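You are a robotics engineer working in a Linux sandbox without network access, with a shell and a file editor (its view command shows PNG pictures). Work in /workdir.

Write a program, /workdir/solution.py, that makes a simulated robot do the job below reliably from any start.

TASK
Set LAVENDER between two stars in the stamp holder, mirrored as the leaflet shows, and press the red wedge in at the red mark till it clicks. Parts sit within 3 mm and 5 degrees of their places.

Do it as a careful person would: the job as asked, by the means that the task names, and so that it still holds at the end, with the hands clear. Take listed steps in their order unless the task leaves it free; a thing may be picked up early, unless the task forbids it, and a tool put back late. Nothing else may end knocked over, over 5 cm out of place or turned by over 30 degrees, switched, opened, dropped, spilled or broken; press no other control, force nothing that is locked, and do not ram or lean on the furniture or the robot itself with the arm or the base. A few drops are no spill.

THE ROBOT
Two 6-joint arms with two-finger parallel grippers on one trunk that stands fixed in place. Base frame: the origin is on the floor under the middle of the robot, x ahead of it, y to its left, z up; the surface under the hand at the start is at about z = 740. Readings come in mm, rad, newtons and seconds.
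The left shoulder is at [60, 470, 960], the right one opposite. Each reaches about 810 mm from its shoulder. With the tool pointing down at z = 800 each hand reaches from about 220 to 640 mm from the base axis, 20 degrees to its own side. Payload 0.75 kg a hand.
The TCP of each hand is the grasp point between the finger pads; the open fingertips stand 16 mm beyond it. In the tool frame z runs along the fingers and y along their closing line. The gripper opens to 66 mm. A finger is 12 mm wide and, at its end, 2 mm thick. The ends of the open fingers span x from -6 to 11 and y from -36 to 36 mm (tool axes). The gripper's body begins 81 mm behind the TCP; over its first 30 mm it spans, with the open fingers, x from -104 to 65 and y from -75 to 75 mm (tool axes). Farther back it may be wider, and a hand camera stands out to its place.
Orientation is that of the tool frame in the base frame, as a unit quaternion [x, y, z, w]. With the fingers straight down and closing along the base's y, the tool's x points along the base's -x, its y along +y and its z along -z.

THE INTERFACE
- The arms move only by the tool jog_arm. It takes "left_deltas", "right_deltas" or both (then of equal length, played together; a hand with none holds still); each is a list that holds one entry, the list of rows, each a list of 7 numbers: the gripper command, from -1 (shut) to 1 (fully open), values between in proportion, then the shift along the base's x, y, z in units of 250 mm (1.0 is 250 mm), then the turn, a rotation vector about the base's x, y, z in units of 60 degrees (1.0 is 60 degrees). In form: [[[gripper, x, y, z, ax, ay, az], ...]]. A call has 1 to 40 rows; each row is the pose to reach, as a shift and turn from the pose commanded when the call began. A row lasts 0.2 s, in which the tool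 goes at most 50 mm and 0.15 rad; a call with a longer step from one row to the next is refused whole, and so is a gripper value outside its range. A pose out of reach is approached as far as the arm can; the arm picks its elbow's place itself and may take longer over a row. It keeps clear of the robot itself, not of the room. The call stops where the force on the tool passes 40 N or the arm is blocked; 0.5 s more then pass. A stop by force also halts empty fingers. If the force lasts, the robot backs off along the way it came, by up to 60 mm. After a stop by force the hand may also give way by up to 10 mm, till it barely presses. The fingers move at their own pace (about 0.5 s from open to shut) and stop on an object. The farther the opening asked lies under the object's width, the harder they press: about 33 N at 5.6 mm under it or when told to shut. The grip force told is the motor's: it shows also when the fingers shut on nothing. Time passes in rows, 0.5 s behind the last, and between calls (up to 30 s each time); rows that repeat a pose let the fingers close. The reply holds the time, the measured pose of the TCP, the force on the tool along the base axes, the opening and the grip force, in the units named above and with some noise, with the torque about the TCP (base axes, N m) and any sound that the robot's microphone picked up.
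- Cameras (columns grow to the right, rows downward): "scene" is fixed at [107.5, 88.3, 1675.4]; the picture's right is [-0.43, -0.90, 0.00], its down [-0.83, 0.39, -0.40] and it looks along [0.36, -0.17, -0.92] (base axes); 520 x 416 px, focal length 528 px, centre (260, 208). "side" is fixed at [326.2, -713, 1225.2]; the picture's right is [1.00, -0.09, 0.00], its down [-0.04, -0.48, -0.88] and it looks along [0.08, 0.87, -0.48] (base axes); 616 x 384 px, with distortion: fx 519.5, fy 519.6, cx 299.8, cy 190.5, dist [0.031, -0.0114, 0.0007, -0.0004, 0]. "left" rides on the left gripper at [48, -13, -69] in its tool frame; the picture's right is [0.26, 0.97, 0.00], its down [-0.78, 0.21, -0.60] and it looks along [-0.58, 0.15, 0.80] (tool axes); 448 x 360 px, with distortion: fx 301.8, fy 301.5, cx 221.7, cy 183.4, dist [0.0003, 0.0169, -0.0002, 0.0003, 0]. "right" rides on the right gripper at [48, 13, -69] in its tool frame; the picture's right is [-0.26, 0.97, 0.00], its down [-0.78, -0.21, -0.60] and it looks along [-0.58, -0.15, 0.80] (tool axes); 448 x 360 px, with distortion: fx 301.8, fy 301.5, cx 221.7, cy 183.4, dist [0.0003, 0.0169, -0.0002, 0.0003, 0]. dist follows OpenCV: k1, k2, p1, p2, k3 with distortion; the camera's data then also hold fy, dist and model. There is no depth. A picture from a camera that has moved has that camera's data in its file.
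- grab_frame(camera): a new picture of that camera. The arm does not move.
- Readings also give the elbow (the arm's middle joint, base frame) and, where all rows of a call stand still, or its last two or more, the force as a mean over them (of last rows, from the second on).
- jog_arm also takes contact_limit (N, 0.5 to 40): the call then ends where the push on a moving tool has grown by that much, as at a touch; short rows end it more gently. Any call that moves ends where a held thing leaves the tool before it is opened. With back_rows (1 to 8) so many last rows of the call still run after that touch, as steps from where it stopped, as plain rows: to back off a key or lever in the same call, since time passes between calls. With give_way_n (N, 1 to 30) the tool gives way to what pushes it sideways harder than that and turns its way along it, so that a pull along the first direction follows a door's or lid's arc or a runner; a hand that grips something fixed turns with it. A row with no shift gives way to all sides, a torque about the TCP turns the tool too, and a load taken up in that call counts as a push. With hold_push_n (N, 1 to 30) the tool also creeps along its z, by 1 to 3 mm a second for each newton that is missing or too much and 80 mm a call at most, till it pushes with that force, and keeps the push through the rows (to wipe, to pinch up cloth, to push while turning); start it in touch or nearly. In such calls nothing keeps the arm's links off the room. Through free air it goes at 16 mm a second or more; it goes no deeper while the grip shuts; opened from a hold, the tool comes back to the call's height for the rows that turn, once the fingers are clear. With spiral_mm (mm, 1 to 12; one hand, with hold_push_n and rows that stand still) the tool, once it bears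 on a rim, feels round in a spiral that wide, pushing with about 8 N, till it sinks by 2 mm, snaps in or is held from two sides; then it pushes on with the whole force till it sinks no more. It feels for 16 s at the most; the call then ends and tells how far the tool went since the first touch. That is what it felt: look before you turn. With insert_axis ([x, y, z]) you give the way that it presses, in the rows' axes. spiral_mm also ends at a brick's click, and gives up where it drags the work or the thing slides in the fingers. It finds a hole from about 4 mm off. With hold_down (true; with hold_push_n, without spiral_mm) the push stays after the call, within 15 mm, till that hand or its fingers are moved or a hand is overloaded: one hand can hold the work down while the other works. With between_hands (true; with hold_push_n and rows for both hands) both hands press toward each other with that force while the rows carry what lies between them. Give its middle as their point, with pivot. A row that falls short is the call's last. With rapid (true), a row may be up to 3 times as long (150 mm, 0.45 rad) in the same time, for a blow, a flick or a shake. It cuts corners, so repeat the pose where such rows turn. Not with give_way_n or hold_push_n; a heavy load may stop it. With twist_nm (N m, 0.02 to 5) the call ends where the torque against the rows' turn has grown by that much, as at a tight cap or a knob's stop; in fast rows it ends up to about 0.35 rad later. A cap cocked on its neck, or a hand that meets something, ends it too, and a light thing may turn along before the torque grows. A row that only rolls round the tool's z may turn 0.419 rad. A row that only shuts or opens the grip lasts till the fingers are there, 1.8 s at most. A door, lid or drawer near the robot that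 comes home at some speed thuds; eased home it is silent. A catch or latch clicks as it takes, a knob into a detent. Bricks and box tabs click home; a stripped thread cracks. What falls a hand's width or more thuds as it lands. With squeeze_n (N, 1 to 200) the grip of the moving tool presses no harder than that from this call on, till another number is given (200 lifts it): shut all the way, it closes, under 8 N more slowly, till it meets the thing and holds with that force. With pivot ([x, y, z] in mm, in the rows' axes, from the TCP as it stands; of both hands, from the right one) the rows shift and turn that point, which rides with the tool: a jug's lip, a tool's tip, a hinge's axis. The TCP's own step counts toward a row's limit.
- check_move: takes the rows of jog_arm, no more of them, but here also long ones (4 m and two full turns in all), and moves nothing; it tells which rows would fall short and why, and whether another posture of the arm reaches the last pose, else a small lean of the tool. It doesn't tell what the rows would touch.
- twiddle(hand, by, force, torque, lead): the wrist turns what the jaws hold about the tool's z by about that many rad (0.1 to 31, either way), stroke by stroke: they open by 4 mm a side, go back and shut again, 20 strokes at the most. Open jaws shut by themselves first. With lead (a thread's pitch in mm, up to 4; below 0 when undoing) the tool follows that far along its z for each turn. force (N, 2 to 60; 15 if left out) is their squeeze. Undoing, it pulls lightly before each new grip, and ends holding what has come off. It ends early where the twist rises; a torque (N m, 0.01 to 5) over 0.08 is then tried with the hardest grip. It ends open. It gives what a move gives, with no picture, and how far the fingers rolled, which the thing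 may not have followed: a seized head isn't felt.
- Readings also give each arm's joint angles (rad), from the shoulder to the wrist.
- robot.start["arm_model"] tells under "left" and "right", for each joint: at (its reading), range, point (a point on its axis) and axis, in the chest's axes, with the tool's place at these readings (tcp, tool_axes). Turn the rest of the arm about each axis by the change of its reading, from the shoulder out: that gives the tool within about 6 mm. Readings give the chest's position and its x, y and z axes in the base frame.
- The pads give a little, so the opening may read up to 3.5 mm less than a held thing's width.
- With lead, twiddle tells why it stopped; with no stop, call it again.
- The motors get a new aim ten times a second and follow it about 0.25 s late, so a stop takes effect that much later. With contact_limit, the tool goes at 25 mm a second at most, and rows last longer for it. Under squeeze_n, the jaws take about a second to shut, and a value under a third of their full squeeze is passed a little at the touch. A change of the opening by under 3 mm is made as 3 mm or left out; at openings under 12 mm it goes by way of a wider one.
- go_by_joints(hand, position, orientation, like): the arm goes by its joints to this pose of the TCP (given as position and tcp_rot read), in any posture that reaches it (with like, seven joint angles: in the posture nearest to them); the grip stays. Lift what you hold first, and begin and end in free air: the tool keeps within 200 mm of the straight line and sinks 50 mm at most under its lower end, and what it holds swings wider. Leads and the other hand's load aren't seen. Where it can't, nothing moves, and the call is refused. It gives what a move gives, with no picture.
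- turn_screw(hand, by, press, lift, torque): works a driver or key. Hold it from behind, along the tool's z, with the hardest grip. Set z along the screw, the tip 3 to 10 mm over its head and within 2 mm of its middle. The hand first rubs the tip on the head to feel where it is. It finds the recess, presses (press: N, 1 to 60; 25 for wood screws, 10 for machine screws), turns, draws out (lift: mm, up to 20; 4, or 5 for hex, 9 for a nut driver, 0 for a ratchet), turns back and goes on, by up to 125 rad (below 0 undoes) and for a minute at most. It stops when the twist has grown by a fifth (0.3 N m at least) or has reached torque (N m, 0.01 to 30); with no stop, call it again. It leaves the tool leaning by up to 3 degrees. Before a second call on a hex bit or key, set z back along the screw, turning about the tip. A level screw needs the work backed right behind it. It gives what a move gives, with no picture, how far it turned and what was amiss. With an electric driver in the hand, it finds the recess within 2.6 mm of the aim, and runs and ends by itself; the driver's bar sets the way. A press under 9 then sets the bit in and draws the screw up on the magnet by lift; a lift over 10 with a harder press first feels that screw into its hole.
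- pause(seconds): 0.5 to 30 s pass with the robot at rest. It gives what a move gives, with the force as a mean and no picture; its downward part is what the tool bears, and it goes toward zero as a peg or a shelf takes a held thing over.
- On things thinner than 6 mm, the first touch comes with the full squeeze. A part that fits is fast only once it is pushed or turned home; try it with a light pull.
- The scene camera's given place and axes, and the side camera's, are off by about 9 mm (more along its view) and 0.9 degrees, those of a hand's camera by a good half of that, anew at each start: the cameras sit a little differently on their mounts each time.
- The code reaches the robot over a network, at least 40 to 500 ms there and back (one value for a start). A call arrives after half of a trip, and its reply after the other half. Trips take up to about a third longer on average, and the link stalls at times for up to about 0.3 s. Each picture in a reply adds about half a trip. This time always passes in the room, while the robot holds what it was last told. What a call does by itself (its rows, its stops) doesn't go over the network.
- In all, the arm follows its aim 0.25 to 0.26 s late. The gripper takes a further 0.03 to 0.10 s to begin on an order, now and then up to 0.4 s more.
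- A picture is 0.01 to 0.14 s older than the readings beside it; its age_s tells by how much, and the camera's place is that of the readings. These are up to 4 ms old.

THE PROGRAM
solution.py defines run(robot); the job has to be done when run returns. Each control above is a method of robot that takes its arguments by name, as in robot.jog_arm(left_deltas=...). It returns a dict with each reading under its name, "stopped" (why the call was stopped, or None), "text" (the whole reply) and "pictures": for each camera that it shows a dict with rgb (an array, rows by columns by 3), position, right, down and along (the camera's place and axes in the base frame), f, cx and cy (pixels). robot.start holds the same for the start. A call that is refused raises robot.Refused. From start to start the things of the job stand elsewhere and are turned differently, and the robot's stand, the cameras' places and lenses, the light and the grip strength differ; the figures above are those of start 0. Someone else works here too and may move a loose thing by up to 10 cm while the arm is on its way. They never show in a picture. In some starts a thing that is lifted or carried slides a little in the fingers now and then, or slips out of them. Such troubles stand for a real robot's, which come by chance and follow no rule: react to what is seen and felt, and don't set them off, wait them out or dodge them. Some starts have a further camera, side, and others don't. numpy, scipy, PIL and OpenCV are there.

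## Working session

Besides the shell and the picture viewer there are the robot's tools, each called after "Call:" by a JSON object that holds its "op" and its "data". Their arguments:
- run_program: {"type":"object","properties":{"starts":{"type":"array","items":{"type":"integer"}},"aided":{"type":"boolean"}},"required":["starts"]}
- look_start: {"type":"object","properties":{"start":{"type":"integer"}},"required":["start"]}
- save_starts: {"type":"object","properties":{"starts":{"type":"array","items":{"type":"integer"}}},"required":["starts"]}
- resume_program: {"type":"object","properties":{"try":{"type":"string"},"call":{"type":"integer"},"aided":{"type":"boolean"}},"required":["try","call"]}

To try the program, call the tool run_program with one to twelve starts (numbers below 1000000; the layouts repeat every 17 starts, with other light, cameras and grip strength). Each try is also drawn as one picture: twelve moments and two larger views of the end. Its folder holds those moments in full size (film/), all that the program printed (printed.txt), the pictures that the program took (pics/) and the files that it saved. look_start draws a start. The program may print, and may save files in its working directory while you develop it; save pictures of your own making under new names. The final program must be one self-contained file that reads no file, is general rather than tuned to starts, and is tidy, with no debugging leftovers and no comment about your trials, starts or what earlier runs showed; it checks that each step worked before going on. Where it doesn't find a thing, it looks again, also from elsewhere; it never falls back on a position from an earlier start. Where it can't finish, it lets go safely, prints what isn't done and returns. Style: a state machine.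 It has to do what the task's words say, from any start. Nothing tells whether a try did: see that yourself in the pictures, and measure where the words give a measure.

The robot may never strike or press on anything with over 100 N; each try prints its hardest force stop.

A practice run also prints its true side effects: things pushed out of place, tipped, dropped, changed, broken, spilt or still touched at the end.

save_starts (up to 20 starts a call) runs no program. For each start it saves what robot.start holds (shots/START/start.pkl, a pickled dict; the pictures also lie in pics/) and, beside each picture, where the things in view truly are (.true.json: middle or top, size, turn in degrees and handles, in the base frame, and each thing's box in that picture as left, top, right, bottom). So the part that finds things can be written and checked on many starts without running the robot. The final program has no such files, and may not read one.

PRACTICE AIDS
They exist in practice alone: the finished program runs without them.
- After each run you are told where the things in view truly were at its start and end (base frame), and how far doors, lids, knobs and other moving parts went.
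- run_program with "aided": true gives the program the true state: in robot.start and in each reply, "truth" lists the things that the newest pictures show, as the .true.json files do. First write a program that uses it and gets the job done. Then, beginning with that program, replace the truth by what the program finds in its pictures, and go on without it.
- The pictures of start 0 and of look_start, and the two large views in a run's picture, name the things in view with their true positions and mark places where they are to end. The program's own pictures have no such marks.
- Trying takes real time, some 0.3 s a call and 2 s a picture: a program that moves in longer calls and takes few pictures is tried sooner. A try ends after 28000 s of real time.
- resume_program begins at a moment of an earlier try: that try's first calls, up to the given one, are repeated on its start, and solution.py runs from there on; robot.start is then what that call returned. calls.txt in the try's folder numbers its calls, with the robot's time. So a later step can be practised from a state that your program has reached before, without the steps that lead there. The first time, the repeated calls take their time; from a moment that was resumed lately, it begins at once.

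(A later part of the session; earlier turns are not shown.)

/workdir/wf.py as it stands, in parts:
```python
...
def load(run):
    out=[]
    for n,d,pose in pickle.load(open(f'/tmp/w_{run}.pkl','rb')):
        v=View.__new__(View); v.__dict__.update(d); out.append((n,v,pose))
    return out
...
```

```bash
cd /workdir; cat src/p5_plan.py; cat src/harness.py; cat see.py; cat ed.py
```

```text
# ---------------------------------------------------------------- planning

POINTING_DOWN = np.diag([-1.0, 1.0, -1.0])
PAD_MIDDLE = np.array([1.5, 0.0, FINGERTIP])
GRASP_DEPTH = 8.5
PITCHES = (0, 12, -12, 22, -22, 30, -30, 36, -36, 45, -45, 52, -52)
SPARE_OPENING = 14.0
HOVER = 38.0


class Grasp:
    """A hand and its tool's pose in the frame of the thing that it holds."""

    def __init__(self, arm, body, rest, quarter, pitch):
        half = abs(rest) @ body.half
        turn = rot_z(quarter * 90 * DEG) @ POINTING_DOWN @ rot_y(pitch * DEG)
        tip = np.array([0, 0, max(half[2] - GRASP_DEPTH, 0)])
        self.arm, self.pitch = arm, pitch
        self.tool = frame(rest.T) @ frame(turn, tip - turn @ PAD_MIDDLE)
        self.width = 2 * half[1 - quarter % 2]


def grasps_of(world, body, rests):
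    return [Grasp(arm, body, rest, quarter, pitch)
            for arm in world.arms.values() for rest in rests for quarter in range(4) for pitch in PITCHES]


def hover_over(tool):
    """Where the tool waits and looks before it goes down to this pose."""
    way = np.array([0, 0, 1]) - tool[:3, 2]
    return shifted(tool, HOVER * way / way[2])


def effort(world, body, arm, tool, opening, spare=5.0):
    """How awkward it is to have the tool at this pose, with room for the hover; infinite where it can't be."""
    if tool[2, 2] > -0.52 - 0.01 * spare or abs(tool[2, 1]) > 0.1:
        return math.inf
    q = arm.reaches(tool, spare)
    if q is None or arm.reaches(hover_over(tool), spare) is None:
        return math.inf
    room = world.clearance(tool, opening, body) + 0.5 * (5 - spare)
    if room < 0.8:
        return math.inf
    stretch = norm(wrist_offset(arm.hand, tool))
    return ((math.acos(min(-tool[2, 2], 1)) / (30 * DEG)) ** 2 + max(0, stretch - 560) / 20 + 2 / room
            + max(0, abs(q[5]) - 2.6) + max(0, 0.6 - q[4]) * 3)


def free_spots(world, body, count=5):
    """Places on the table with room round them, spread over what the arms reach."""
    places = grid(np.arange(310, 560, 20), np.arange(-420, 421, 20), (TABLE_Z + 13,))
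    others = [other for other in world.bodies if other is not body]
    room = np.min([other.distances(places) for other in others] + [np.full(len(places), 70)], 0)
    spots = []
    for wish in ((350, 0), (360, 90), (360, -90), (390, 260), (390, -260))[:count]:
        scores = room - 0.25 * norm(places[:, :2] - wish, axis=1) - 1000 * (room < 30)
        for spot in spots:
            scores -= 1000 * (norm(places - spot, axis=1) < 45)
        spots.append(places[scores.argmax()])
    return spots


def table_poses(world, body, rests):
    return [body.resting(rot_z(yaw * DEG) @ rest, spot)
            for spot in free_spots(world, body) for rest in rests for yaw in range(0, 360, 30)]


class Move:
    """Take a thing with this grasp, as if it stood at one pose, and leave it in another."""

    def __init__(self, cost, body, grasp, source, target):
        self.cost, self.body, self.grasp, self.target = cost, body, grasp, target
        self.taken_at = inv(body.pose) @ source @ grasp.tool


def plan_move(world, body, goals, in_slot):
    """The next move of a thing towards one of its goal poses, or None.

    It searches backwards from the goals through resting poses on the table.
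    """
    grasps = grasps_of(world, body, RESTS[:1] if body.upright else RESTS)

    @functools.cache
    def cost(key, grasp):
        return effort(world, body, grasp.arm, poses[key] @ grasp.tool, grasp.width + SPARE_OPENING)

    def cheapest(grasp, keys):
        return min(((cost(key, grasp) + rest, key) for key, rest in keys.items()), default=(math.inf, None))

    slacks = (0, 10, -10, 20, -20)
    stages = table_poses(world, body, RESTS[:1] if body.upright else RESTS[:5])
    poses = [nudged(body.pose, (0, 0, 0, 0, 0, slack * DEG)) for slack in slacks] + stages + goals
    here = {key: abs(slack) / 5 for key, slack in enumerate(slacks)}
    ends = dict.fromkeys(range(len(poses) - len(goals), len(poses)), 0.0)
    usable = [grasp for grasp in grasps if not in_slot or (abs(grasp.tool[1, 1]) > 0.9 and abs(grasp.tool[2, 2]) > 0.77)]
    for _ in range(5):
        moves = [Move(taking + leaving, body, grasp, poses[source], poses[target])
                 for grasp in usable for taking, source in [cheapest(grasp, here)] if taking < math.inf
                 for leaving, target in [cheapest(grasp, ends)] if leaving < math.inf]
        if moves:
            return min(moves, key=lambda move: move.cost)
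        onward = {grasp: rest for grasp in usable for rest, _ in [cheapest(grasp, ends)] if rest < math.inf}
        ends = {key: rest for key in range(len(slacks), len(slacks) + len(stages))
                for rest in [min((cost(key, grasp) + rest + 5 for grasp, rest in onward.items()), default=math.inf)]
                if rest < math.inf}
        usable = grasps
    return None


def plan_view(world, arm, point, distance, seen_from, axis=None):
    """A tool pose whose camera shows this point, from above or along an axis, and from a new side; or None."""
    bearing = math.atan2(*(point - SHOULDER[arm.hand])[1::-1])
    sight = arm.mount[:3, :3] @ (0, -0.25, 0.97)
    options = []
    for pitch, swing in itertools.product((20, 10, -5, -20, -35, -50), (0, 45, -45, 90, -90, 135, -135)):
        turn = rot_z(bearing + swing * DEG) @ POINTING_DOWN @ rot_y(pitch * DEG)
        side = -turn @ sight
        worth = min(side[2], 0.96) if axis is None else min(abs(side @ axis), 0.7)
        worth -= abs(swing) / 1500 + sum(0.3 * math.exp(20 * (side @ earlier - 1)) for earlier in seen_from)
        options.append((worth, side, frame(turn, point + distance * side - turn @ arm.mount[:3, 3])))
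    for _, side, tool in sorted(options, key=lambda option: -option[0]):
        if side[2] > 0.4 and arm.reaches(tool, 8) is not None and world.clearance(tool, FULL_OPENING) > 25:
            seen_from.append(side)
            return tool
    return None


def lifted(arm, q, height, back):
    """The joint angles with the tool so much higher and nearer to the shoulder."""
    tool = raised(forward(arm.hand, q), height)
    wrist = wrist_offset(arm.hand, tool)
    back += max(0, norm(wrist) - REACH + 5)
    return inverse(arm.hand, shifted(tool, -back * wrist * (1, 1, 0) / norm(wrist[:2])))


def plan_route(world, arm, goal):
    """Joint angles to pass through on the way to a goal, clear of everything known."""
    held = world.held if world.held and world.held.arm is arm else None
    others = [body for body in world.everything() if body is not held]

    def room(q):
        tool = true_tool(arm.hand, q, arm.errors)
        load = world.room(apply(tool @ held.seat, CORNERS * held.half), others) if held else math.inf
        return min(world.clearance(tool, round(arm.width)), load)

    def least_room(path):
        least = math.inf
        for a, b in zip([arm.joints] + path, path):
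            steps = math.ceil(abs(b - a) @ (20, 20, 15, 7, 8, 5)) + 1
            least = min(least, *map(room, np.linspace(a, b, steps + 1)[1:]))
        return least

    enough = min(22.0, room(arm.joints) - 1, room(goal) - 1)
    near = abs(goal - arm.joints).max() < 0.25
    routes = []
    for height, back in ((0, 0), (30, 0), (65, 0), (65, 110), (130, 0), (130, 150), (230, 150))[0 if near else 1:]:
        path = [lifted(arm, q, height, back) for q in (arm.joints, goal) if height] + [goal]
        if back:
            path = [lifted(arm, arm.joints, 40, 0), *path[:2], lifted(arm, goal, 40, 0), goal]
        routes.append((least_room(path), path))
        if routes[-1][0] >= enough:
            break
    return max(routes, key=lambda route: route[0])[1]


def parking(hand):
    return np.array([math.copysign(50 * DEG, SHOULDER[hand][1]), -0.33, 1.95, 0.0, 1.5, 0.0])




# ======== dev harness
import pickle, traceback, time as _time
np.set_printoptions(precision=2, suppress=True, linewidth=200)
_LOGF = open('dev.txt', 'w')
_SNAP = {}
def dbg(*a):
    print(*a, file=_LOGF, flush=True)
class _Rec:
    def __init__(s, r):
        s._r = r; s.start = r.start; s.Refused = r.Refused; s.log = [('start', {}, s._strip(r.start))]; s.truth = {}
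    def _strip(s, o):
        o = dict(o)
        if o.get('pictures'):
            o['pictures'] = {c: dict(p, rgb=cv2.imencode('.png', p['rgb'])[1]) for c, p in o['pictures'].items()}
        return o
    def __getattr__(s, n):
        f = getattr(s._r, n)
        def g(**k):
            o = f(**k)
            s.log.append((n, k, s._strip(o)))
            if o.get('truth'): s.truth = o['truth']
            if n != 'grab_frame':
                extra = [l for l in o['text'].split('\n') if any(w in l.lower() for w in ('reach', 'sound', 'click', 'thud', 'heard', 'left the', 'slip'))]
                if o['stopped'] or extra: dbg('   !! call', len(s.log) - 1, o['stopped'], extra)
            return o
        return g
def _snap(w):
    import copy
    def body(b): return copy.deepcopy({k: (v.hand if k == 'arm' and v else v) for k, v in b.__dict__.items() if k != 'shape'})
    w.everything()
    return dict(bodies=[body(b) for b in w.bodies], row=[body(b) for b in w.row], held=body(w.held) if w.held else None,
                errors=w.errors.copy(), covariance=w.covariance.astype(np.float64).copy(), leaflet=w.leaflet, last=dict(w.last_posture),
                mounts={h: a.mount for h, a in w.arms.items()})
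_look, _scan = World.look, World.scan
def _yaw(p): return math.degrees(math.atan2(p[1, 0], p[0, 0]))
def _dlook(self, arm):
    e0 = arm.errors.copy(); s0 = _snap(self)
    v = _look(self, arm)
    d = step_between(true_tool(arm.hand, arm.joints, e0), arm.tool())
    n = len(self.robot.log) - 1
    _SNAP[n] = (s0, _snap(self), v.pose)
    dbg('  look', n, arm.hand, 'corr', d[:3].round(1), (d[3:] / DEG).round(1), 'sup', ' '.join(f"{b.letter or ['','?','H','W'][b.material]}{s:.1f}" for b, s in v.supports.items()),
        'n', len(self.bodies), ('held %.2f' % self.held.support) if self.held else '')
    return v
def _dscan(self):
    s0 = _snap(self)
    v = _scan(self)
    n = len(self.robot.log) - 1
    _SNAP[n] = (s0, _snap(self), None if v is None else v.pose)
    dbg('  scan', n, 'n', len(s0['bodies']), '->', len(self.bodies))
    return v
World.look, World.scan = _dlook, _dscan
def show(w):
    dbg('MAP', ' '.join(f"{b.letter or ['', '?', 'H', 'W'][b.material]}({b.position[0]:.0f},{b.position[1]:.0f}{'' if b.upright else ',lying' if b.posed else ',unposed'}{',%.2f' % b.certainty if b.material != BROWN else ''})" for b in w.bodies))
def rel(w, body):
    w.everything()
    L = inv(w.holder.pose) @ body.pose
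    s = step_between(np.eye(4), L)
    bottom = apply(L, (0, 0, -body.half[2])) - (0, 0, 17)
    return f"bottom {bottom.round(1)} turn {(s[3:] / DEG).round(1)} F {body.arm.reply[body.arm.hand + '_wrist_force']}"
def restore(robot, snap):
    """a World from a snapshot"""
    w = World(robot)
    def body(d):
        b = Body(d['material'], (0, 0)); b.__dict__.update(d)
        if b.arm: b.arm = w.arms[b.arm]
        return b
    w.bodies, w.row, w.held = [body(d) for d in snap['bodies']], [body(d) for d in snap['row']], snap['held'] and body(snap['held'])
    w.errors[:], w.covariance, w.leaflet, w.last_posture = snap['errors'], snap['covariance'].copy(), snap['leaflet'], dict(snap['last'])
    w.holder = next((b for b in w.bodies if b.material == BROWN), None)
    for h, a in w.arms.items(): a.mount, a.mount_known = snap['mounts'][h], True
    return w
_run = run
def run(robot):
    r = _Rec(robot)
    try:
        _run(r)
    except Exception:
        traceback.print_exc(); dbg(traceback.format_exc())
    finally:
        pickle.dump(r.log, open('log.pkl', 'wb')); pickle.dump(_SNAP, open('snap.pkl', 'wb'))
"""see.py RUN calls... [labels|redo|raw|before]: overlays of the map after these looks -> v/a.png. redo: rerun the look with the present code"""
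import sys,pickle,os,cv2,numpy as np,glob,copy
run=glob.glob('/workdir/runs/'+sys.argv[1])[0]; draw=[int(a) for a in sys.argv[2:] if a.isdigit()]
log=pickle.load(open(run+'/log.pkl','rb'))
snap=pickle.load(open(run+'/snap.pkl','rb')) if os.path.exists(run+'/snap.pkl') else {}
os.makedirs('/tmp/rp',exist_ok=True); os.chdir('/tmp/rp')
if os.path.exists('/workdir/v/a.png'): os.remove('/workdir/v/a.png')
exec(compile(open('/workdir/solution.py').read(),'/workdir/solution.py','exec'))
dbg=print
def un(o):
    o=dict(o)
    if o.get('pictures'): o['pictures']={c:dict(p,rgb=cv2.imdecode(p['rgb'],1)) for c,p in o['pictures'].items()}
    return o
class Mock:
    class Refused(Exception): pass
    def __init__(s,n):
        s.n=n; s.log=[0]*(n+1); k=n-1
        while log[k][0]=='grab_frame': k-=1
        s.start=un(log[k][2])
    def pause(s,**k): return s.start
    def grab_frame(s,**k): return un(log[s.n][2])
PAL=np.array([[80,160,80],[120,210,240],[30,70,130],[0,0,255],[40,40,40],[255,255,255]],np.uint8)
def picture(w,v,n,sc=1.5):
    base=PAL[v.labels] if 'labels' in sys.argv else v.rgb[...,::-1].astype(np.uint8)
    im=cv2.resize(base,None,fx=sc,fy=sc,interpolation=cv2.INTER_CUBIC)
    f=lambda p:tuple(int(x) for x in np.clip((p+0.5)*sc-0.5,-5000,5000)*16)
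    for b in w.everything() if w else ():
        P,_,_,o=b.edge_points(v)
        if not len(P): continue
        W=apply(b.pose,P)
        for other in w.everything():
            if other is not b and len(W): W=W[~other.hides(v.eye,W)]
        if len(W):
            for p in v.project(W[v.local(W)[:,2]>15]): cv2.circle(im,f(p),9,(255,255,0) if b.posed else (255,0,255),-1,cv2.LINE_AA,4)
        if v.local(b.position)[2]>20 and b not in w.row: cv2.putText(im,b.letter or '',tuple(x//16+14 for x in f(v.project(b.position))),0,.5,(0,0,255),1)
    for c in cv2.findContours(v.covered,cv2.RETR_EXTERNAL,cv2.CHAIN_APPROX_SIMPLE)[0]: cv2.polylines(im,[(c*sc).astype(np.int32)],True,(0,255,255),1)
    cv2.putText(im,str(n),(5,20),0,.7,(255,255,255),2)
    return cv2.resize(im,(672,540))
def state(n,mode=None):
    cam=log[n][1]['camera']; r=Mock(n)
    if n not in snap or 'raw' in sys.argv: return None,View(r.grab_frame()['pictures'][cam])
    redo='redo' in sys.argv or mode=='redo'
    w=restore(r,copy.deepcopy(snap[n][0 if redo or 'before' in sys.argv or mode=='before' else 1]))
    if redo: v=w.scan() if cam=='scene' else w.look(w.arms[cam])
    elif cam=='scene':
        v=View(r.grab_frame()['pictures'][cam])
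        if snap[n][2] is not None: v.pose=snap[n][2]
    else: v=w.arms[cam].picture()
    return w,v
if draw:
    ims=[]
    for n in draw:
        w,v=state(n)
        if os.environ.get('X'): exec(open('/workdir/'+os.environ['X']).read())
        ims.append(picture(w,v,n))
    c=3 if len(ims)>4 or len(ims)==3 else 2 if len(ims)>1 else 1
    while len(ims)%c: ims.append(ims[0]*0)
    out=np.vstack([np.hstack(ims[i:i+c]) for i in range(0,len(ims),c)])
    if c==3: out=cv2.resize(out,None,fx=0.75,fy=0.75,interpolation=cv2.INTER_AREA)
    cv2.imwrite('/workdir/v/a.png',out)
def sub(f,a,b):
    f='/workdir/src/'+f; s=open(f).read(); assert s.count(a)==1,(f,a,s.count(a)); open(f,'w').write(s.replace(a,b))
def cut(f,a,b,new):
    f='/workdir/src/'+f; s=open(f).read(); assert s.count(a)==1,(f,a,s.count(a)); i=s.index(a); j=s.index(b,i+len(a)); open(f,'w').write(s[:i]+new+s[j:])
```

```bash
cd /workdir; cat src/p6_job.py; cat truth.py; cat jd.py
```

```text
# ---------------------------------------------------------------- the job

State = enum.Enum("State", "PREPARE SURVEY CHOOSE SEARCH PICK CARRY SET_DOWN INSERT PRESS CHECK RECOVER GIVE_UP DONE")

MOST_SETBACKS = 25
ENTRY_GAP = 7.0
# The way into the slot, for the lower edge of the tilted thing: across the slot, depth, tilt.
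# That edge dips in well clear of its wall and slides up to it, which lines the other edge up.
OVER_SLOT = (7.6, -4.0, 9 * DEG)
INTO_SLOT = [(7.6, 4.5, 9 * DEG), (14.0, 6.0, 9 * DEG), (13.0, 9.0, 5 * DEG), (11.0, 11.8, 0.0)]


def place_along_slot(index):
    """Where the middle of the row's next thing belongs when there are so many before it."""
    return -SLOT_HALF_LENGTH + 2 * BLOCK_HALF[0] * index + (BLOCK_HALF if index < len(ROW) else WEDGE_HALF)[0]


def seat_in_slot(body, x):
    return frame(position=(x, 0, HOLDER_HALF[2] - SLOT_DEPTH + body.half[2]))


def like_turns(body):
    """The turns that leave a thing looking the same."""
    twofold = body.material == RED or body.letter in SAME_WHEN_TURNED
    return [frame(rot_z(math.pi * half_turns)) for half_turns in range(1 + twofold)]


class Job:
    def __init__(self, robot):
        self.robot, self.world = robot, World(robot)
        self.arms = self.world.arms
        self.active = self.move = None
        self.setbacks = self.searches = 0
        self.trouble = ""

    def run(self):
        state = State.PREPARE
        while state is not State.DONE:
            dbg('STATE', state.name, len(self.robot.log))
            try:
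                state = getattr(self, state.name.lower())()
            except (Setback, self.robot.Refused) as setback:
                dbg('SETBACK', setback)
                self.setbacks, self.trouble = self.setbacks + 1, str(setback)
                state = (State.DONE if state is State.GIVE_UP else
                         State.RECOVER if self.setbacks < MOST_SETBACKS else State.GIVE_UP)

    # -- moves that the states share

    def park(self, arm):
        arm.follow(plan_route(self.world, arm, parking(arm.hand)))
        if not arm.command_known:
            arm.anchor_command()
        if self.active is arm:
            self.active = None

    def travel(self, arm, tool):
        if self.active not in (None, arm):
            self.park(self.active)
        self.active = arm
        arm.follow(plan_route(self.world, arm, arm.joints_for(tool)))

    def view_from(self, arm, point, distance, seen_from, axis=None):
        tool = plan_view(self.world, arm, point, distance, seen_from, axis)
        if tool is None:
            return None
        arm.opening = FULL_OPENING if arm.mount_known else 40.0
        self.travel(arm, tool)
        if not arm.mount_known:
            mount = fit_mount(arm.picture(), arm.hand, arm.width)
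            if mount is not None:
                arm.mount, arm.mount_known = mount, True
            arm.set_opening(FULL_OPENING)
        return self.world.look(arm)

    def nearer_arms(self, point):
        return sorted(self.arms.values(), key=lambda arm: norm(point - SHOULDER[arm.hand]))

    def visit(self, body):
        """Looks at a thing closely, each time from another side."""
        lying = body.posed and abs(body.pose[2, 2]) < 0.5
        axis = body.pose[:3, 2 if body.material == WOOD else 1] if lying else None
        if not any(self.view_from(arm, body.position, distance, body.seen_from, axis)
                   for distance in (175, 250) for arm in self.nearer_arms(body.position)):
            body.seen_from.append(np.zeros(3))

    def visit_unknown(self, visits):
        """Visits every thing whose pose or letter is in doubt and that has had fewer visits. Tells if there was one."""
        for count in itertools.count():
            unknown = [body for body in self.world.loose() if not body.understood and len(body.seen_from) < visits]
            if not unknown or count > 30:
                return count > 0
            hand = (self.active or self.arms["left"]).tool()[:3, 3]
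            self.visit(min(unknown, key=lambda body: norm(body.position - hand)
                           + 1000 * (self.nearer_arms(body.position)[0] is not self.active)))

    def overview(self):
        if self.active:
            self.park(self.active)
        self.world.scan()

    def is_wanted(self, body):
        index = len(self.world.row)
        return body.material == RED if index == len(ROW) else body.letter == ROW[index]

    def slot_goals(self, body):
        seat = seat_in_slot(body, place_along_slot(len(self.world.row)) + 3)
        return [self.world.holder.pose @ seat @ turn for turn in like_turns(body)]

    def look_at_held(self):
        body = self.world.held
        self.world.look(body.arm)
        if body.arm.width < 8:
            raise Setback("a thing slipped out of the fingers")

    def let_go(self, arm):
        self.world.held = None
        arm.set_opening(arm.width + SPARE_OPENING)
        arm.move(raised(arm.tool(), 15), raised(arm.tool(), HOVER))

    # -- the states

    def prepare(self):
        for arm in self.arms.values():
            arm.opening = 40.0
            arm.follow([parking(arm.hand)])
            arm.anchor_command()
        self.world.scan()
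        return State.SURVEY

    def survey(self):
        world = self.world
        for arm in self.arms.values():
            near = sorted(world.loose(), key=lambda body: norm(body.position - SHOULDER[arm.hand]))[:7]
            seen_from = []
            for distance in (300, 220) if near else ():
                self.view_from(arm, np.mean([body.position for body in near], 0), distance, seen_from)
            if world.holder:
                self.view_from(arm, world.holder.position, 230, seen_from)
        self.visit_unknown(2)
        show(world)
        return State.CHOOSE

    def choose(self):
        world = self.world
        if world.holder is None:
            return State.SEARCH
        if len(world.row) > len(ROW):
            return State.PRESS
        moves = [plan_move(world, body, self.slot_goals(body), True)
                 for body in world.loose() if body.posed and self.is_wanted(body)]
        self.move = min(filter(None, moves), key=lambda move: move.cost, default=None)
        if self.move: dbg('MOVE', self.move.body.letter, self.move.body.position.round(), self.move.grasp.arm.hand, self.move.grasp.pitch, 'cost', round(self.move.cost, 1), 'to', self.move.target[:3, 3].round())
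        return State.PICK if self.move else State.SEARCH

    def search(self):
        self.searches += 1
        if self.searches > 4:
            self.trouble = "the next part isn't to be found or can't be reached"
            return State.GIVE_UP
        self.overview()
        self.visit_unknown(self.searches + 2)
        show(self.world)
        return State.CHOOSE

    def pick(self):
        world, body, grasp = self.world, self.move.body, self.move.grasp
        arm, planned, letter = grasp.arm, body.pose, body.letter

        def look_again():
            world.look(arm)
            step = step_between(planned, body.pose)
            if body not in world.bodies or not body.posed:
                raise Setback("a thing isn't where it was")
            return norm(step[:3]) < 12 and norm(step[3:]) < 12 * DEG and body.letter == letter

        arm.opening = grasp.width + SPARE_OPENING
        self.travel(arm, hover_over(body.pose @ self.move.taken_at))
        if not look_again() or effort(world, body, arm, body.pose @ self.move.taken_at, arm.opening, 0) == math.inf:
            return State.CHOOSE
        arm.approach(raised(body.pose @ self.move.taken_at, 12), 4)
        if not look_again():
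            return State.CHOOSE
        arm.approach(body.pose @ self.move.taken_at, 2.5)
        dbg('   pick miss', step_between(arm.tool(), body.pose @ self.move.taken_at)[:3])
        arm.set_opening(0.0)
        if not grasp.width - 4 < arm.width < grasp.width + 1.5:
            raise Setback("the fingers didn't get hold")
        body.arm, body.seat = arm, frame(grasp.tool[:3, :3].T, (inv(arm.tool()) @ body.pose)[:3, 3] * (1, 0, 1))
        world.remove(body)
        world.held = body
        s0 = body.seat
        arm.move(raised(arm.tool(), 14), hover_over(arm.tool()))
        self.look_at_held()
        dbg('   seat change', step_between(s0, body.seat) * [1, 1, 1, 57, 57, 57], arm.width)
        return State.CARRY

    def carry(self):
        """Decides where the held thing goes, from how it really sits in the fingers."""
        world, body = self.world, self.world.held

        def cost(pose):
            return effort(world, body, body.arm, pose @ inv(body.seat), body.arm.width + SPARE_OPENING, 0)

        if self.move.target[2, 3] > TABLE_Z + 25 and world.holder:
            costs = [cost(goal) for goal in self.slot_goals(body)]
            if min(costs) < math.inf:
                body.seat = body.seat @ inv(like_turns(body)[np.argmin(costs)])
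                return State.INSERT
        elif cost(self.move.target) < math.inf:
            return State.SET_DOWN
        poses = table_poses(world, body, RESTS)
        costs = [cost(pose) + 5 * (1 - pose[2, 2]) for pose in poses]
        if min(costs) == math.inf:
            self.trouble = "there is no place for the thing in the hand"
            return State.GIVE_UP
        self.move.target = poses[np.argmin(costs)]
        return State.SET_DOWN

    def set_down(self):
        world, body, target = self.world, self.world.held, self.move.target
        arm = body.arm
        self.travel(arm, hover_over(target @ inv(body.seat)))
        self.look_at_held()
        others = world.everything()[:-1]
        if (effort(world, body, arm, target @ inv(body.seat), arm.width + SPARE_OPENING, 0) == math.inf
                or any(other.distances(target[None, :3, 3])[0] < 22 for other in others)):
            raise Setback("the place on the table isn't free")
        arm.approach(raised(target, 10) @ inv(body.seat))
        arm.move(raised(target, -1.5) @ inv(body.seat), pace=0.1)
        world.everything()
        dbg('   set down miss', step_between(target, body.pose) * [1, 1, 1, 57, 57, 57])
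        step = step_between(target, body.pose)
        body.pose = nudged(target, step * (1, 1, 0, 0, 0, 1))
        world.add(body, 2.5, 3 * DEG)
        self.let_go(arm)
        world.look(arm)
        return State.CHOOSE

    def insert(self):
        world, body = self.world, self.world.held
        arm, index = body.arm, len(world.row)
        place = place_along_slot(index)
        loose = max(0, world.row[-1].seat[0, 3] - place_along_slot(index - 1)) if index else 0
        entry = place + loose + ENTRY_GAP
        entry = min(entry, (place + loose + SLOT_HALF_LENGTH - body.half[0]) / 2)
        side = np.sign(apply(inv(world.holder.pose), SHOULDER[arm.hand])[1])

        def tool(x, across, depth, tilt):
            edge = frame(rot_x(-side * tilt), (x, side * across, HOLDER_HALF[2] - depth))
            return world.holder.pose @ edge @ frame(position=(0, -side, 1) * body.half) @ inv(body.seat)

        def look_again():
            self.look_at_held()
            dbg('   ', rel(world, body))
            if not world.holder or arm.reaches(tool(place + 3, *INTO_SLOT[-1])) is None:
                raise Setback("the holder isn't where it was")

        self.travel(arm, raised(tool(entry, *OVER_SLOT), 24))
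        look_again()
        arm.approach(tool(entry, *OVER_SLOT))
        look_again()
        if norm(step_between(arm.tool(), tool(entry, *OVER_SLOT))[:2]) > 1.5:
            arm.approach(tool(entry, *OVER_SLOT))
            dbg('   again', rel(world, body))
        arm.move(*(tool(entry, *stage) for stage in INTO_SLOT), pace=0.08)
        dbg('   in', rel(world, body))
        h0 = world.holder.pose
        world.doubt(world.holder, 2.0, DEG)
        if body.material == RED:
            world.look(arm)
            dbg('   WEDGE AT', len(self.robot.log), rel(world, body))
            for d in (15, 20, 25, 30, 36, 42, 48):
                arm.move(tool(entry, 11, d, 0), pace=0.08)
                dbg('   press', d, rel(world, body), arm.reply['text'].split('\n')[9:11])
            world.look(arm)
            dbg('   ', rel(world, body))
            arm.move(tool(entry, 11, 12, 0), pace=0.1)
        if (arm.tool() - tool(entry, *INTO_SLOT[-1]))[2, 3] > 4 and body.material == WOOD:
            arm.move(raised(arm.tool(), 30))
            raise Setback("a thing didn't go into the slot")
        if body.material == WOOD:
            arm.move(tool(place - 2, *INTO_SLOT[-1]), pace=0.08)
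            dbg('   slid', rel(world, body))
        body.seat = seat_in_slot(body, place)
        world.row.append(body)
        self.let_go(arm)
        view = world.look(arm)
        dbg('   holder moved', step_between(h0, world.holder.pose) * [1, 1, 1, 57, 57, 57])
        for block in world.row[-3:]:
            if block.material == WOOD:
                world.measure_in_row(view, block)
        self.searches = 0
        return State.CHOOSE

    def press(self):
        return State.CHECK

    def check(self):
        self.overview()
        return State.DONE

    def recover(self):
        world = self.world
        if world.held and world.held.arm.width < 8:
            world.held = None
        for arm in self.arms.values():
            if arm is self.active or not arm.command_known:
                if not world.held:
                    arm.set_opening(max(arm.width, min(arm.width + SPARE_OPENING, 40.0)))
                arm.move(raised(arm.tool(), 25))
                self.park(arm)
        world.scan()
        return State.CARRY if world.held else State.CHOOSE

    def give_up(self):
        print("Not done:", self.trouble)
        return State.DONE


def run(robot):
    Job(robot).run()
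import json,glob
def things(s):
    T={}
    for f in glob.glob(f'/workdir/shots/{s%17}/pics/*.true.json'):
        for t in json.load(open(f))['things']: T[tuple(t['centre'])]=t
    return list(T.values())
import sys,pickle,glob,os
import numpy as np
os.chdir('/tmp');exec(open('/workdir/src/p1_base.py').read())
np.set_printoptions(precision=2,suppress=True,linewidth=200,sign=' ',floatmode='fixed')
log=pickle.load(open(glob.glob('/workdir/runs/'+sys.argv[1])[0]+'/log.pkl','rb'));h=sys.argv[2];a,b=int(sys.argv[3]),int(sys.argv[4])
cmd=None;q0=np.zeros(6);c0=np.zeros(6)
for i,(n,k,o) in enumerate(log):
    if n=='go_by_joints' and k['hand']==h: cmd=frame(Rotation.from_quat(k['orientation']).as_matrix(),k['position'])
    rows=0
    if n=='jog_arm' and h+'_deltas' in k and cmd is not None:
        r=np.array(k[h+'_deltas'][0][-1]);cmd=nudged(cmd,np.r_[r[1:4]*250,r[4:]*60*DEG]);rows=len(k[h+'_deltas'][0])
    if cmd is None: continue
    if n=='grab_frame':
        continue
        if k['camera']!=h: continue
        p=o['pictures'][h];T=frame(Rotation.from_matrix(np.column_stack([p['right'],p['down'],p['along']])).as_matrix(),p['position'])@inv(CAMERA_MOUNT[h]);t=0
    else: T=frame(Rotation.from_quat(o[h+'_tcp_rot']).as_matrix(),o[h+'_position']);t=o['clock']
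    q=np.array(o[h+'_joint angles'])[[0,1,3,4,5,6]]*([-1,1,1,-1,1,-1] if h=='left' else 1);c=inverse(h,cmd)
    if a<=i<=b: print(i,n[:4],'%2d %6.1f'%(rows,t),'dc',(c-c0)/DEG,'dq',(q-q0)/DEG,'lag',(c-q)/DEG,'fk',step_between(forward(h,q),T)[:3],'tau',loads(h,q)[3:5])
    q0,c0=q,c
```

```bash
cd /workdir; ls runs/015_start5 runs/015_start0; grep -n "" runs/015_start5/dev.txt | sed -n '/WEDGE/,+40p' | cut -c1-220 | head -60
```

```text
runs/015_start0:
calls.txt
dev.txt
film
film.png
log.pkl
pics
printed.txt
solution.py

runs/015_start5:
calls.txt
dev.txt
film
film.png
log.pkl
pics
printed.txt
solution.py
320:   WEDGE AT 486 bottom [89.9 -2.3 -3.6] turn [ 0.5 -0.6  0. ] F [-5.7, 1.9, 5.5]
321:   press 15 bottom [90.2 -1.8 -3.7] turn [ 0.4 -1.5 -0.1] F [3.3, -2.2, 13.8] ['right_position: [226.7, -669.2, 1046.4]', 'right_tcp_rot: [0.427, 0.904, -0.004, 0.013]']
322:   press 20 bottom [90.4 -1.5 -3.6] turn [ 0.4 -1.5 -0.6] F [-5.2, 2.1, 14.0] ['right_position: [226.7, -669.2, 1046.4]', 'right_tcp_rot: [0.427, 0.904, -0.004, 0.013]']
323:   press 25 bottom [92.   1.3 -3.8] turn [ 0.8 -1.9 -0.6] F [-4.0, 2.0, 18.5] ['right_position: [226.7, -669.2, 1046.4]', 'right_tcp_rot: [0.427, 0.904, -0.004, 0.013]']
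324:   press 30 bottom [92.5  2.3 -3.9] turn [ 1.4 -2.3 -0.2] F [-3.6, 1.7, 18.7] ['right_position: [226.7, -669.2, 1046.4]', 'right_tcp_rot: [0.427, 0.904, -0.004, 0.013]']
325:   press 36 bottom [94.4  4.9 -4.1] turn [ 1.9 -2.7 -0.4] F [-11.0, 6.5, 20.8] ['right_position: [226.7, -669.2, 1046.4]', 'right_tcp_rot: [0.427, 0.904, -0.004, 0.013]']
326:   press 42 bottom [95.4  6.5 -4.1] turn [ 2.1 -3.1  0.1] F [-3.1, 1.4, 25.5] ['right_position: [226.7, -669.2, 1046.5]', 'right_tcp_rot: [0.427, 0.904, -0.004, 0.013]']
327:   press 48 bottom [97.4  9.  -4.3] turn [ 2.5 -3.5 -0.1] F [-4.4, 2.8, 28.0] ['right_position: [226.7, -669.2, 1046.5]', 'right_tcp_rot: [0.427, 0.904, -0.004, 0.013]']
328:  look 494 left corr [-0.   0.5 -0. ] [ 0.  -0.  -0.1] sup H0.5 n 4 held 0.77
329:    bottom [95.4  8.5 -3.4] turn [ 2.3 -0.9  0.3] F [-3.7, 2.5, 28.1]
330:  look 499 left corr [-0.6 -0.4  0.3] [-0.2  0.2 -0.2] sup H1.0 P1.0 n 4 
331:   holder moved [ 0.42  1.54  0.    0.    0.   -0.32]
332:   row L 0.98 at 49.2 0.5
333:   row * 0.24 at 62.5 1.0
334:STATE CHOOSE 500
335:STATE PRESS 500
336:STATE CHECK 500
```

View /workdir/start0/pics/000_scene.png

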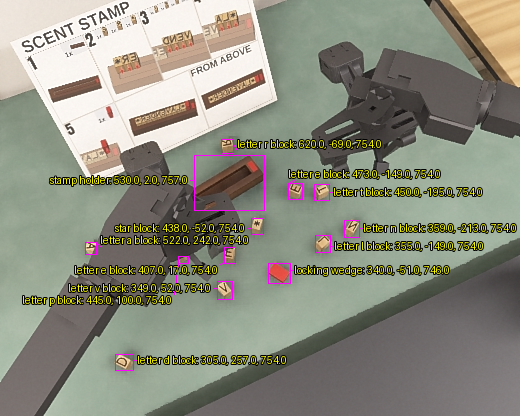

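```bash
cd /workdir; sed -n 296,320p runs/015_start5/dev.txt | cut -c1-200; ls runs/015_start5/pics | tail -20; python3 - <<'E'
import cv2,glob,numpy as np
fs=sorted(glob.glob('/workdir/runs/015_start5/pics/*.png'))[-8:]
print(fs)
ims=[cv2.resize(cv2.imread(f),(560,450)) for f in fs[1:7]]
cv2.imwrite('/workdir/v/a.png',np.vstack([np.hstack(ims[:3]),np.hstack(ims[3:])]))
E
```

```text
  look 452 left corr [ 0.1 -0.   0.1] [ 0. -0.  0.] sup H1.0 T1.0 n 4 held 1.00
   seat change [-1.28  0.27  1.09  0.61  3.04  0.25] 20.8
STATE CARRY 453
STATE SET_DOWN 453
  look 456 left corr [-0.6  0.2 -0.6] [-0.   0.  -0.4] sup T1.0 n 4 held 0.89
   set down miss [ 0.32 -2.42  0.73 -0.61  0.12  0.2 ]
  look 462 left corr [0.  0.  0.4] [0.  0.1 0. ] sup W1.0 n 5 
STATE CHOOSE 463
MOVE None [350.  -2. 757.] left 22 cost 2.8 to [533.  38. 779.]
STATE PICK 463
  look 466 left corr [-0.4 -0.6 -0.2] [-0.  -0.1  0.1] sup W0.8 n 5 
  look 469 left corr [ 0.1 -0.1  0.8] [ 0.  -0.2 -0. ] sup W0.9 n 5 
   pick miss [-0.81 -0.14 -0.55]
  look 474 left corr [ 0.  0. -0.] [-0.  0.  0.] sup  n 4 held 1.00
   seat change [-0.8   0.01  1.82 -0.21  0.52  0.14] 20.9
STATE CARRY 475
STATE INSERT 475
  look 477 left corr [ 0.9  0.3 -1.1] [-0.1  0.   0.1] sup H1.0 n 4 held 0.94
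    bottom [77.8  6.3 26.6] turn [ 8.9 -0.8  0.6] F [-0.2, -0.6, 2.1]
  look 480 left corr [ 0.3 -0.   0.1] [ 0.  0. -0.] sup H1.0 n 4 held 0.97
    bottom [82.9  5.7 11. ] turn [10.  -0.3 -0.4] F [-2.7, 1.3, 6.0]
   again bottom [83.3  4.8 10.3] turn [ 9.2 -0.9  0.5] F [1.5, -2.8, 3.6]
   in bottom [88.5 -3.  -3.3] turn [ 0.3 -0.8 -0.5] F [-5.9, 3.1, 7.2]
  look 485 left corr [-0.2  0.   0.1] [-0.  0. -0.] sup H1.0 n 4 held 0.61
   WEDGE AT 486 bottom [89.9 -2.3 -3.6] turn [ 0.5 -0.6  0. ] F [-5.7, 1.9, 5.5]
513_left.json
513_left.png
517_left.json
517_left.png
520_left.json
520_left.png
525_left.json
525_left.png
528_left.json
528_left.png
531_left.json
531_left.png
537_left.json
537_left.png
546_left.json
546_left.png
551_left.json
551_left.png
554_scene.json
554_scene.png
['/workdir/runs/015_start5/pics/520_left.png', '/workdir/runs/015_start5/pics/525_left.png', '/workdir/runs/015_start5/pics/528_left.png', '/workdir/runs/015_start5/pics/531_left.png', '/workdir/runs/015_start5/pics/537_left.png', '/workdir/runs/015_start5/pics/546_left.png', '/workdir/runs/015_start5/pics/551_left.png', '/workdir/runs/015_start5/pics/554_scene.png']
```

View /workdir/v/a.png

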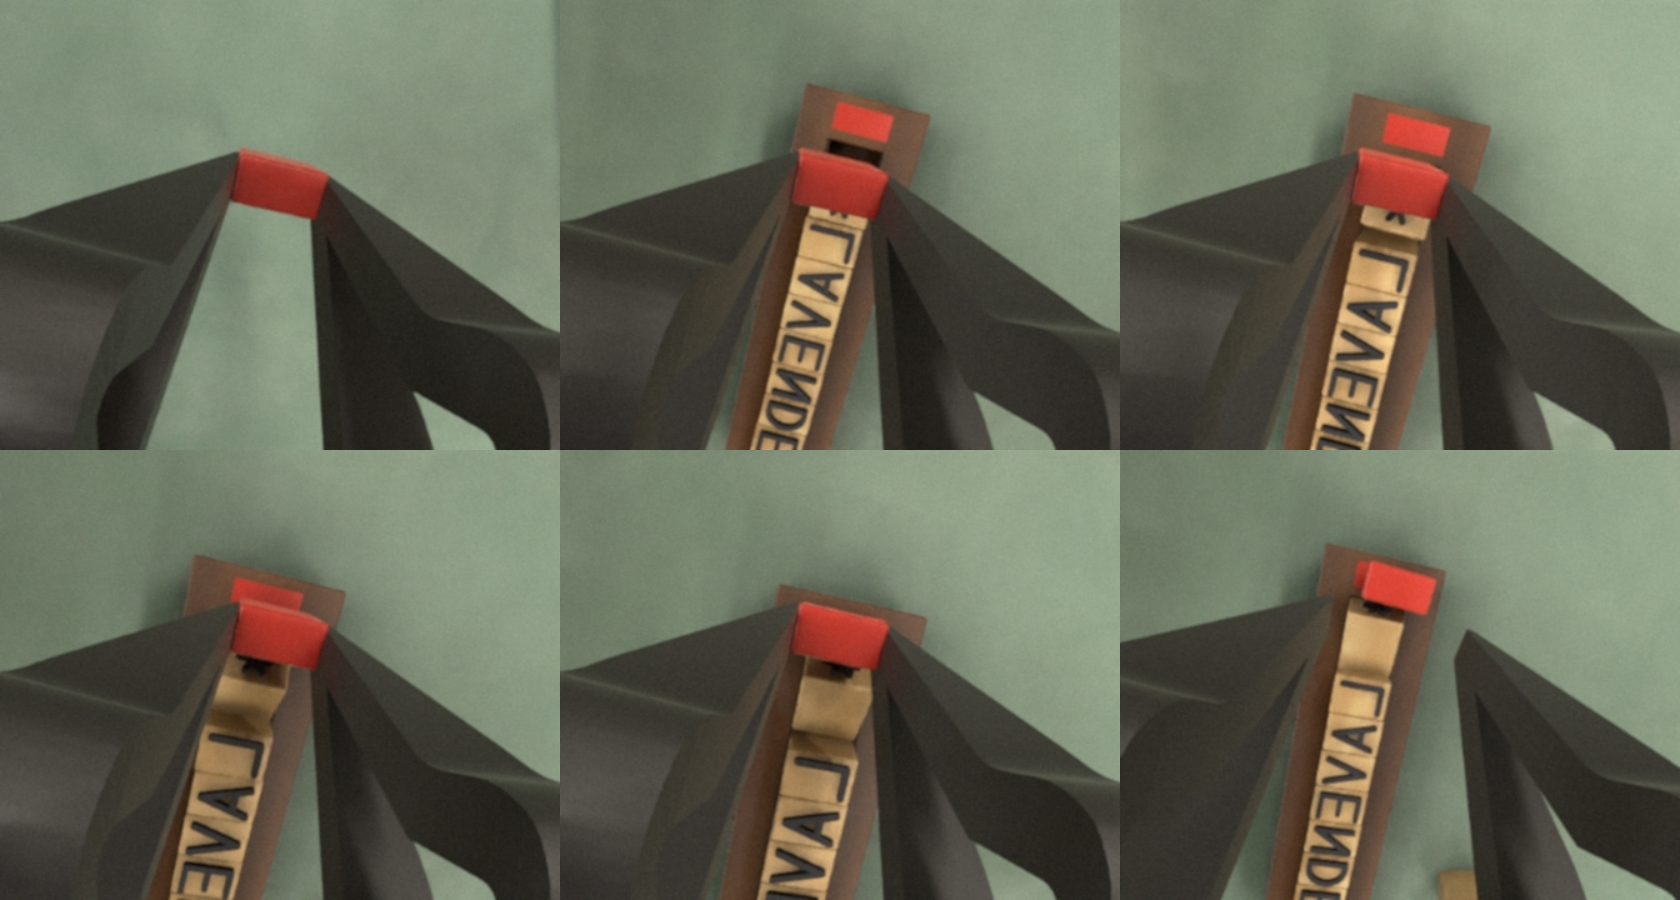

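```bash
cd /workdir; grep -n "MOVE\|seat change\|pick miss\|   in \|slid" runs/015_start0/dev.txt | cut -c1-150 | head -40; grep -n -m1 SETBACK runs/015_start0/dev.txt; awk 'NR>=120 && NR<=160' runs/015_start0/dev.txt | cut -c1-170
```

```text
20:MOVE * [436. 268. 753.] left 12 cost 1.7 to [519.  68. 775.]
24:   pick miss [-0.15  1.03 -0.2 ]
26:   seat change [-0.27 -0.1   0.43  0.38  0.02 -0.13] 20.8
33:   in bottom [-73.5  -1.  -12.2] turn [0.  0.2 0.1] F [-8.9, 6.0, 1.3]
34:   slid bottom [-79.1  -0.4 -10.9] turn [ 0.1  0.2 -0. ] F [9.7, -8.5, -2.8]
39:MOVE R [621. -79. 753.] right -45 cost 14.7 to [330. 120. 753.]
43:   pick miss [0.54 0.6  0.16]
45:   seat change [-0.54 -0.25  0.03 -0.24  0.21  0.08] 14.9
52:MOVE R [330. 120. 753.] left 22 cost 1.8 to [520.  53. 775.]
56:   pick miss [-0.07  0.34 -0.85]
58:   seat change [ 0.2  -0.01  0.3  -0.38  0.54  0.29] 21.0
65:   in bottom [-56.7  -0.7 -12.2] turn [-0.   0.1  0.1] F [-9.0, 5.5, 2.3]
66:   slid bottom [-63.1  -0.6 -11.2] turn [ 0.1 -0.  -0.2] F [8.8, -7.0, -3.3]
72:MOVE E [407.   9. 753.] left 12 cost 4.4 to [522.  37. 775.]
76:   pick miss [ 0.47 -1.26  2.42]
78:   seat change [-0.3  -0.13  0.68  0.19 -0.33 -0.21] 20.8
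85:   in bottom [-41.7  -0.3 -13. ] turn [0.1 0.1 0.4] F [-10.9, 7.6, 1.6]
86:   slid bottom [-47.7   0.3  -9.2] turn [ 0.2 -0.2  0.3] F [10.3, -10.3, -1.6]
93:MOVE D [307. 251. 753.] left 22 cost 2.9 to [525.  21. 775.]
97:   pick miss [ 1.02 -0.47  1.23]
99:   seat change [-0.54 -0.04 -0.23  0.33  0.25 -0.45] 20.8
107:   in bottom [-25.1  -0.7 -13.4] turn [-0.1  0.2 -0.1] F [-9.6, 8.3, 1.5]
108:   slid bottom [-31.5  -0.1  -8.1] turn [ 0.2 -0.2  0.1] F [10.1, -9.0, -3.0]
115:MOVE N [ 357. -221.  753.] right 0 cost 9.0 to [ 390. -100.  753.]
119:   pick miss [-0.61 -0.12  0.74]
121:   seat change [ 1.39 -0.06 -0.63 -0.13  0.86  0.05] 20.8
128:MOVE N [ 390. -100.  753.] left -30 cost 3.8 to [527.   5. 775.]
132:   pick miss [ 0.14 -0.49  0.75]
134:   seat change [-0.69 -0.17 -0.57  0.22  0.41  0.04] 20.8
142:   in bottom [-5.2 -0.3 -6.8] turn [ 0.  -0.8  0.2] F [-7.4, 5.1, 4.0]
151:   in bottom [-5.3 -0.  -6.3] turn [ 0.1 -0.6  0.2] F [-7.1, 4.1, 3.0]
160:   in bottom [-6.1  0.2 -6.8] turn [-0.2 -0.7  0.5] F [-7.0, 4.4, 3.0]
169:   in bottom [-3.1  0.  -2.4] turn [ 0.7 -1.  -0. ] F [-4.2, 1.4, 6.6]
178:   in bottom [-3.   0.7 -2.9] turn [ 0.6 -0.8 -0.2] F [-3.5, 1.0, 5.2]
188:   in bottom [-4.4  0.4 -2.9] turn [ 0.5 -1.  -0. ] F [-5.8, 3.1, 6.4]
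197:   in bottom [-2.7  0.5 -3.1] turn [ 0.6 -0.8 -0.1] F [-5.3, 2.3, 6.4]
206:   in bottom [-2.6 -0.2 -2.7] turn [ 0.5 -1.   0.2] F [-3.2, 1.0, 5.3]
215:   in bottom [-4.2 -0.2 -4.2] turn [ 0.3 -0.6 -0.2] F [-5.7, 2.1, 5.0]
224:   in bottom [-3.2 -0.1 -3.2] turn [ 0.6 -0.8 -0.2] F [-6.3, 3.6, 6.3]
233:   in bottom [-3.2  0.1 -2.8] turn [ 0.6 -0.7 -0. ] F [-4.9, 2.5, 5.7]
143:SETBACK a thing didn't go into the slot
  look 202 right corr [0.  0.1 0.2] [ 0.   0.1 -0.1] sup H1.0 L1.0 T1.0 E0.9 n 10 held 0.68
   seat change [ 1.39 -0.06 -0.63 -0.13  0.86  0.05] 20.8
STATE CARRY 203
STATE SET_DOWN 203
  look 205 right corr [-0.2  1.   0.1] [ 0.2 -0.1  0.1] sup L1.0 *1.0 T0.9 n 10 held 0.68
   set down miss [-0.48 -0.36  0.3  -0.21 -0.27  0.12]
  look 211 right corr [0.2 0.1 0.1] [ 0. -0. -0.] sup L1.0 *1.0 T0.9 N0.9 n 11 
STATE CHOOSE 212
MOVE N [ 390. -100.  753.] left -30 cost 3.8 to [527.   5. 775.]
STATE PICK 212
  look 217 left corr [-0.9  0.4 -0.1] [ 0.3 -0.  -0.1] sup H1.0 L0.9 *1.0 T1.0 E0.8 N0.9 n 11 
  look 220 left corr [-0.5 -0.2  0.1] [-0.  -0.1  0. ] sup H0.9 L0.9 *0.9 T0.9 E0.6 N0.8 n 11 
   pick miss [ 0.14 -0.49  0.75]
  look 225 left corr [ 0.3 -0.   0. ] [ 0. -0. -0.] sup H1.0 L0.8 *1.0 T0.8 n 10 held 0.84
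   seat change [-0.69 -0.17 -0.57  0.22  0.41  0.04] 20.8
STATE CARRY 226
STATE INSERT 226
  look 228 left corr [ 1.3  1.1 -0.2] [-0.1  0.2  0.1] sup H1.0 *1.0 E1.0 n 10 held 0.71
    bottom [-11.5   5.2  26.6] turn [8.  2.  0.1] F [-3.0, 2.3, 1.7]
  look 231 left corr [-0.4 -0.3  0.2] [-0.2 -0.1 -0.1] sup H1.0 n 10 held 0.74
    bottom [-6.5  3.2  7.4] turn [9.5 0.1 0.2] F [1.7, -0.5, 2.0]
   again bottom [-7.6  2.   5.9] turn [9.1 0.1 0. ] F [0.2, -1.2, 1.8]
   in bottom [-5.2 -0.3 -6.8] turn [ 0.  -0.8  0.2] F [-7.4, 5.1, 4.0]
SETBACK a thing didn't go into the slot
STATE RECOVER 236
STATE CARRY 240
STATE INSERT 240
  look 243 left corr [ 0.  -0.1 -0.3] [ 0.1 -0.1 -0.1] sup H1.0 *0.9 E1.0 n 10 held 0.76
    bottom [-5.9  1.3 30.1] turn [ 8.9  0.6 -0.2] F [1.6, -1.5, 1.9]
  look 246 left corr [-0.1 -0.1  0.2] [ 0.  0. -0.] sup H1.0 n 10 held 0.72
    bottom [-7.4  2.9  6.7] turn [9.1 0.2 0.1] F [-0.3, -0.8, 2.7]
   in bottom [-5.3 -0.  -6.3] turn [ 0.1 -0.6  0.2] F [-7.1, 4.1, 3.0]
SETBACK a thing didn't go into the slot
STATE RECOVER 250
STATE CARRY 254
STATE INSERT 254
  look 257 left corr [ 0.  -0.1 -0.3] [ 0.1 -0.  -0. ] sup H1.0 *0.9 E1.0 n 10 held 0.78
    bottom [-4.6 -0.7 29.4] turn [ 8.6  0.3 -0.3] F [-1.8, 0.6, 1.6]
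  look 260 left corr [-0.1 -0.1  0.2] [-0. -0.  0.] sup H1.0 n 10 held 0.83
    bottom [-7.8  3.1  5.3] turn [8.7 1.6 0.3] F [1.2, -1.1, 1.2]
   in bottom [-6.1  0.2 -6.8] turn [-0.2 -0.7  0.5] F [-7.0, 4.4, 3.0]
```

```bash
cd /workdir; sed -n 100,114p runs/015_start0/dev.txt | cut -c1-170; python3 - <<'E'
import cv2,pickle,numpy as np
log=pickle.load(open('/workdir/runs/015_start0/log.pkl','rb'))
ims=[]
for n in (172,181,228,231,243,246):
    while log[n][0]!='grab_frame': n+=1
    p=list(log[n][2]['pictures'].values())[0]
    im=cv2.imdecode(p['rgb'],1)[...,::-1].copy()
    im=cv2.resize(im[40:340,50:400],(583,500),interpolation=cv2.INTER_CUBIC); cv2.putText(im,str(n),(5,20),0,.7,(255,255,255),2); ims.append(im)
cv2.imwrite('/workdir/v/a.png',np.vstack([np.hstack(ims[:3]),np.hstack(ims[3:])]))
E
```

```text
STATE CARRY 176
STATE INSERT 176
  look 179 left corr [ 0.3 -0.2  0.3] [ 0.   0.3 -0.1] sup H1.0 *1.0 n 11 held 1.00
    bottom [-22.5   2.8  30. ] turn [ 8.9 -0.5 -0.2] F [0.7, -0.6, 1.2]
  look 182 left corr [-0.1  0.1 -0.1] [ 0. -0.  0.] sup H1.0 n 11 held 0.88
    bottom [-21.7   1.8   5.6] turn [ 9.6 -0.2  0.1] F [0.9, -1.6, 1.6]
   again bottom [-25.1   2.3   3.4] turn [ 8.9  0.3 -0. ] F [-8.0, 4.9, 1.2]
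   in bottom [-25.1  -0.7 -13.4] turn [-0.1  0.2 -0.1] F [-9.6, 8.3, 1.5]
   slid bottom [-31.5  -0.1  -8.1] turn [ 0.2 -0.2  0.1] F [10.1, -9.0, -3.0]
  look 189 left corr [ 0.2 -0.3 -0. ] [-0.   0.1  0.1] sup H1.0 M1.0 P0.9 *1.0 n 11 
   holder moved [-0.14 -0.12  0.    0.    0.    0.03]
   row R 0.96 at -62.8 0.0
   row E 0.98 at -47.2 0.0
   row D 0.97 at -31.0 0.5
STATE CHOOSE 190
```

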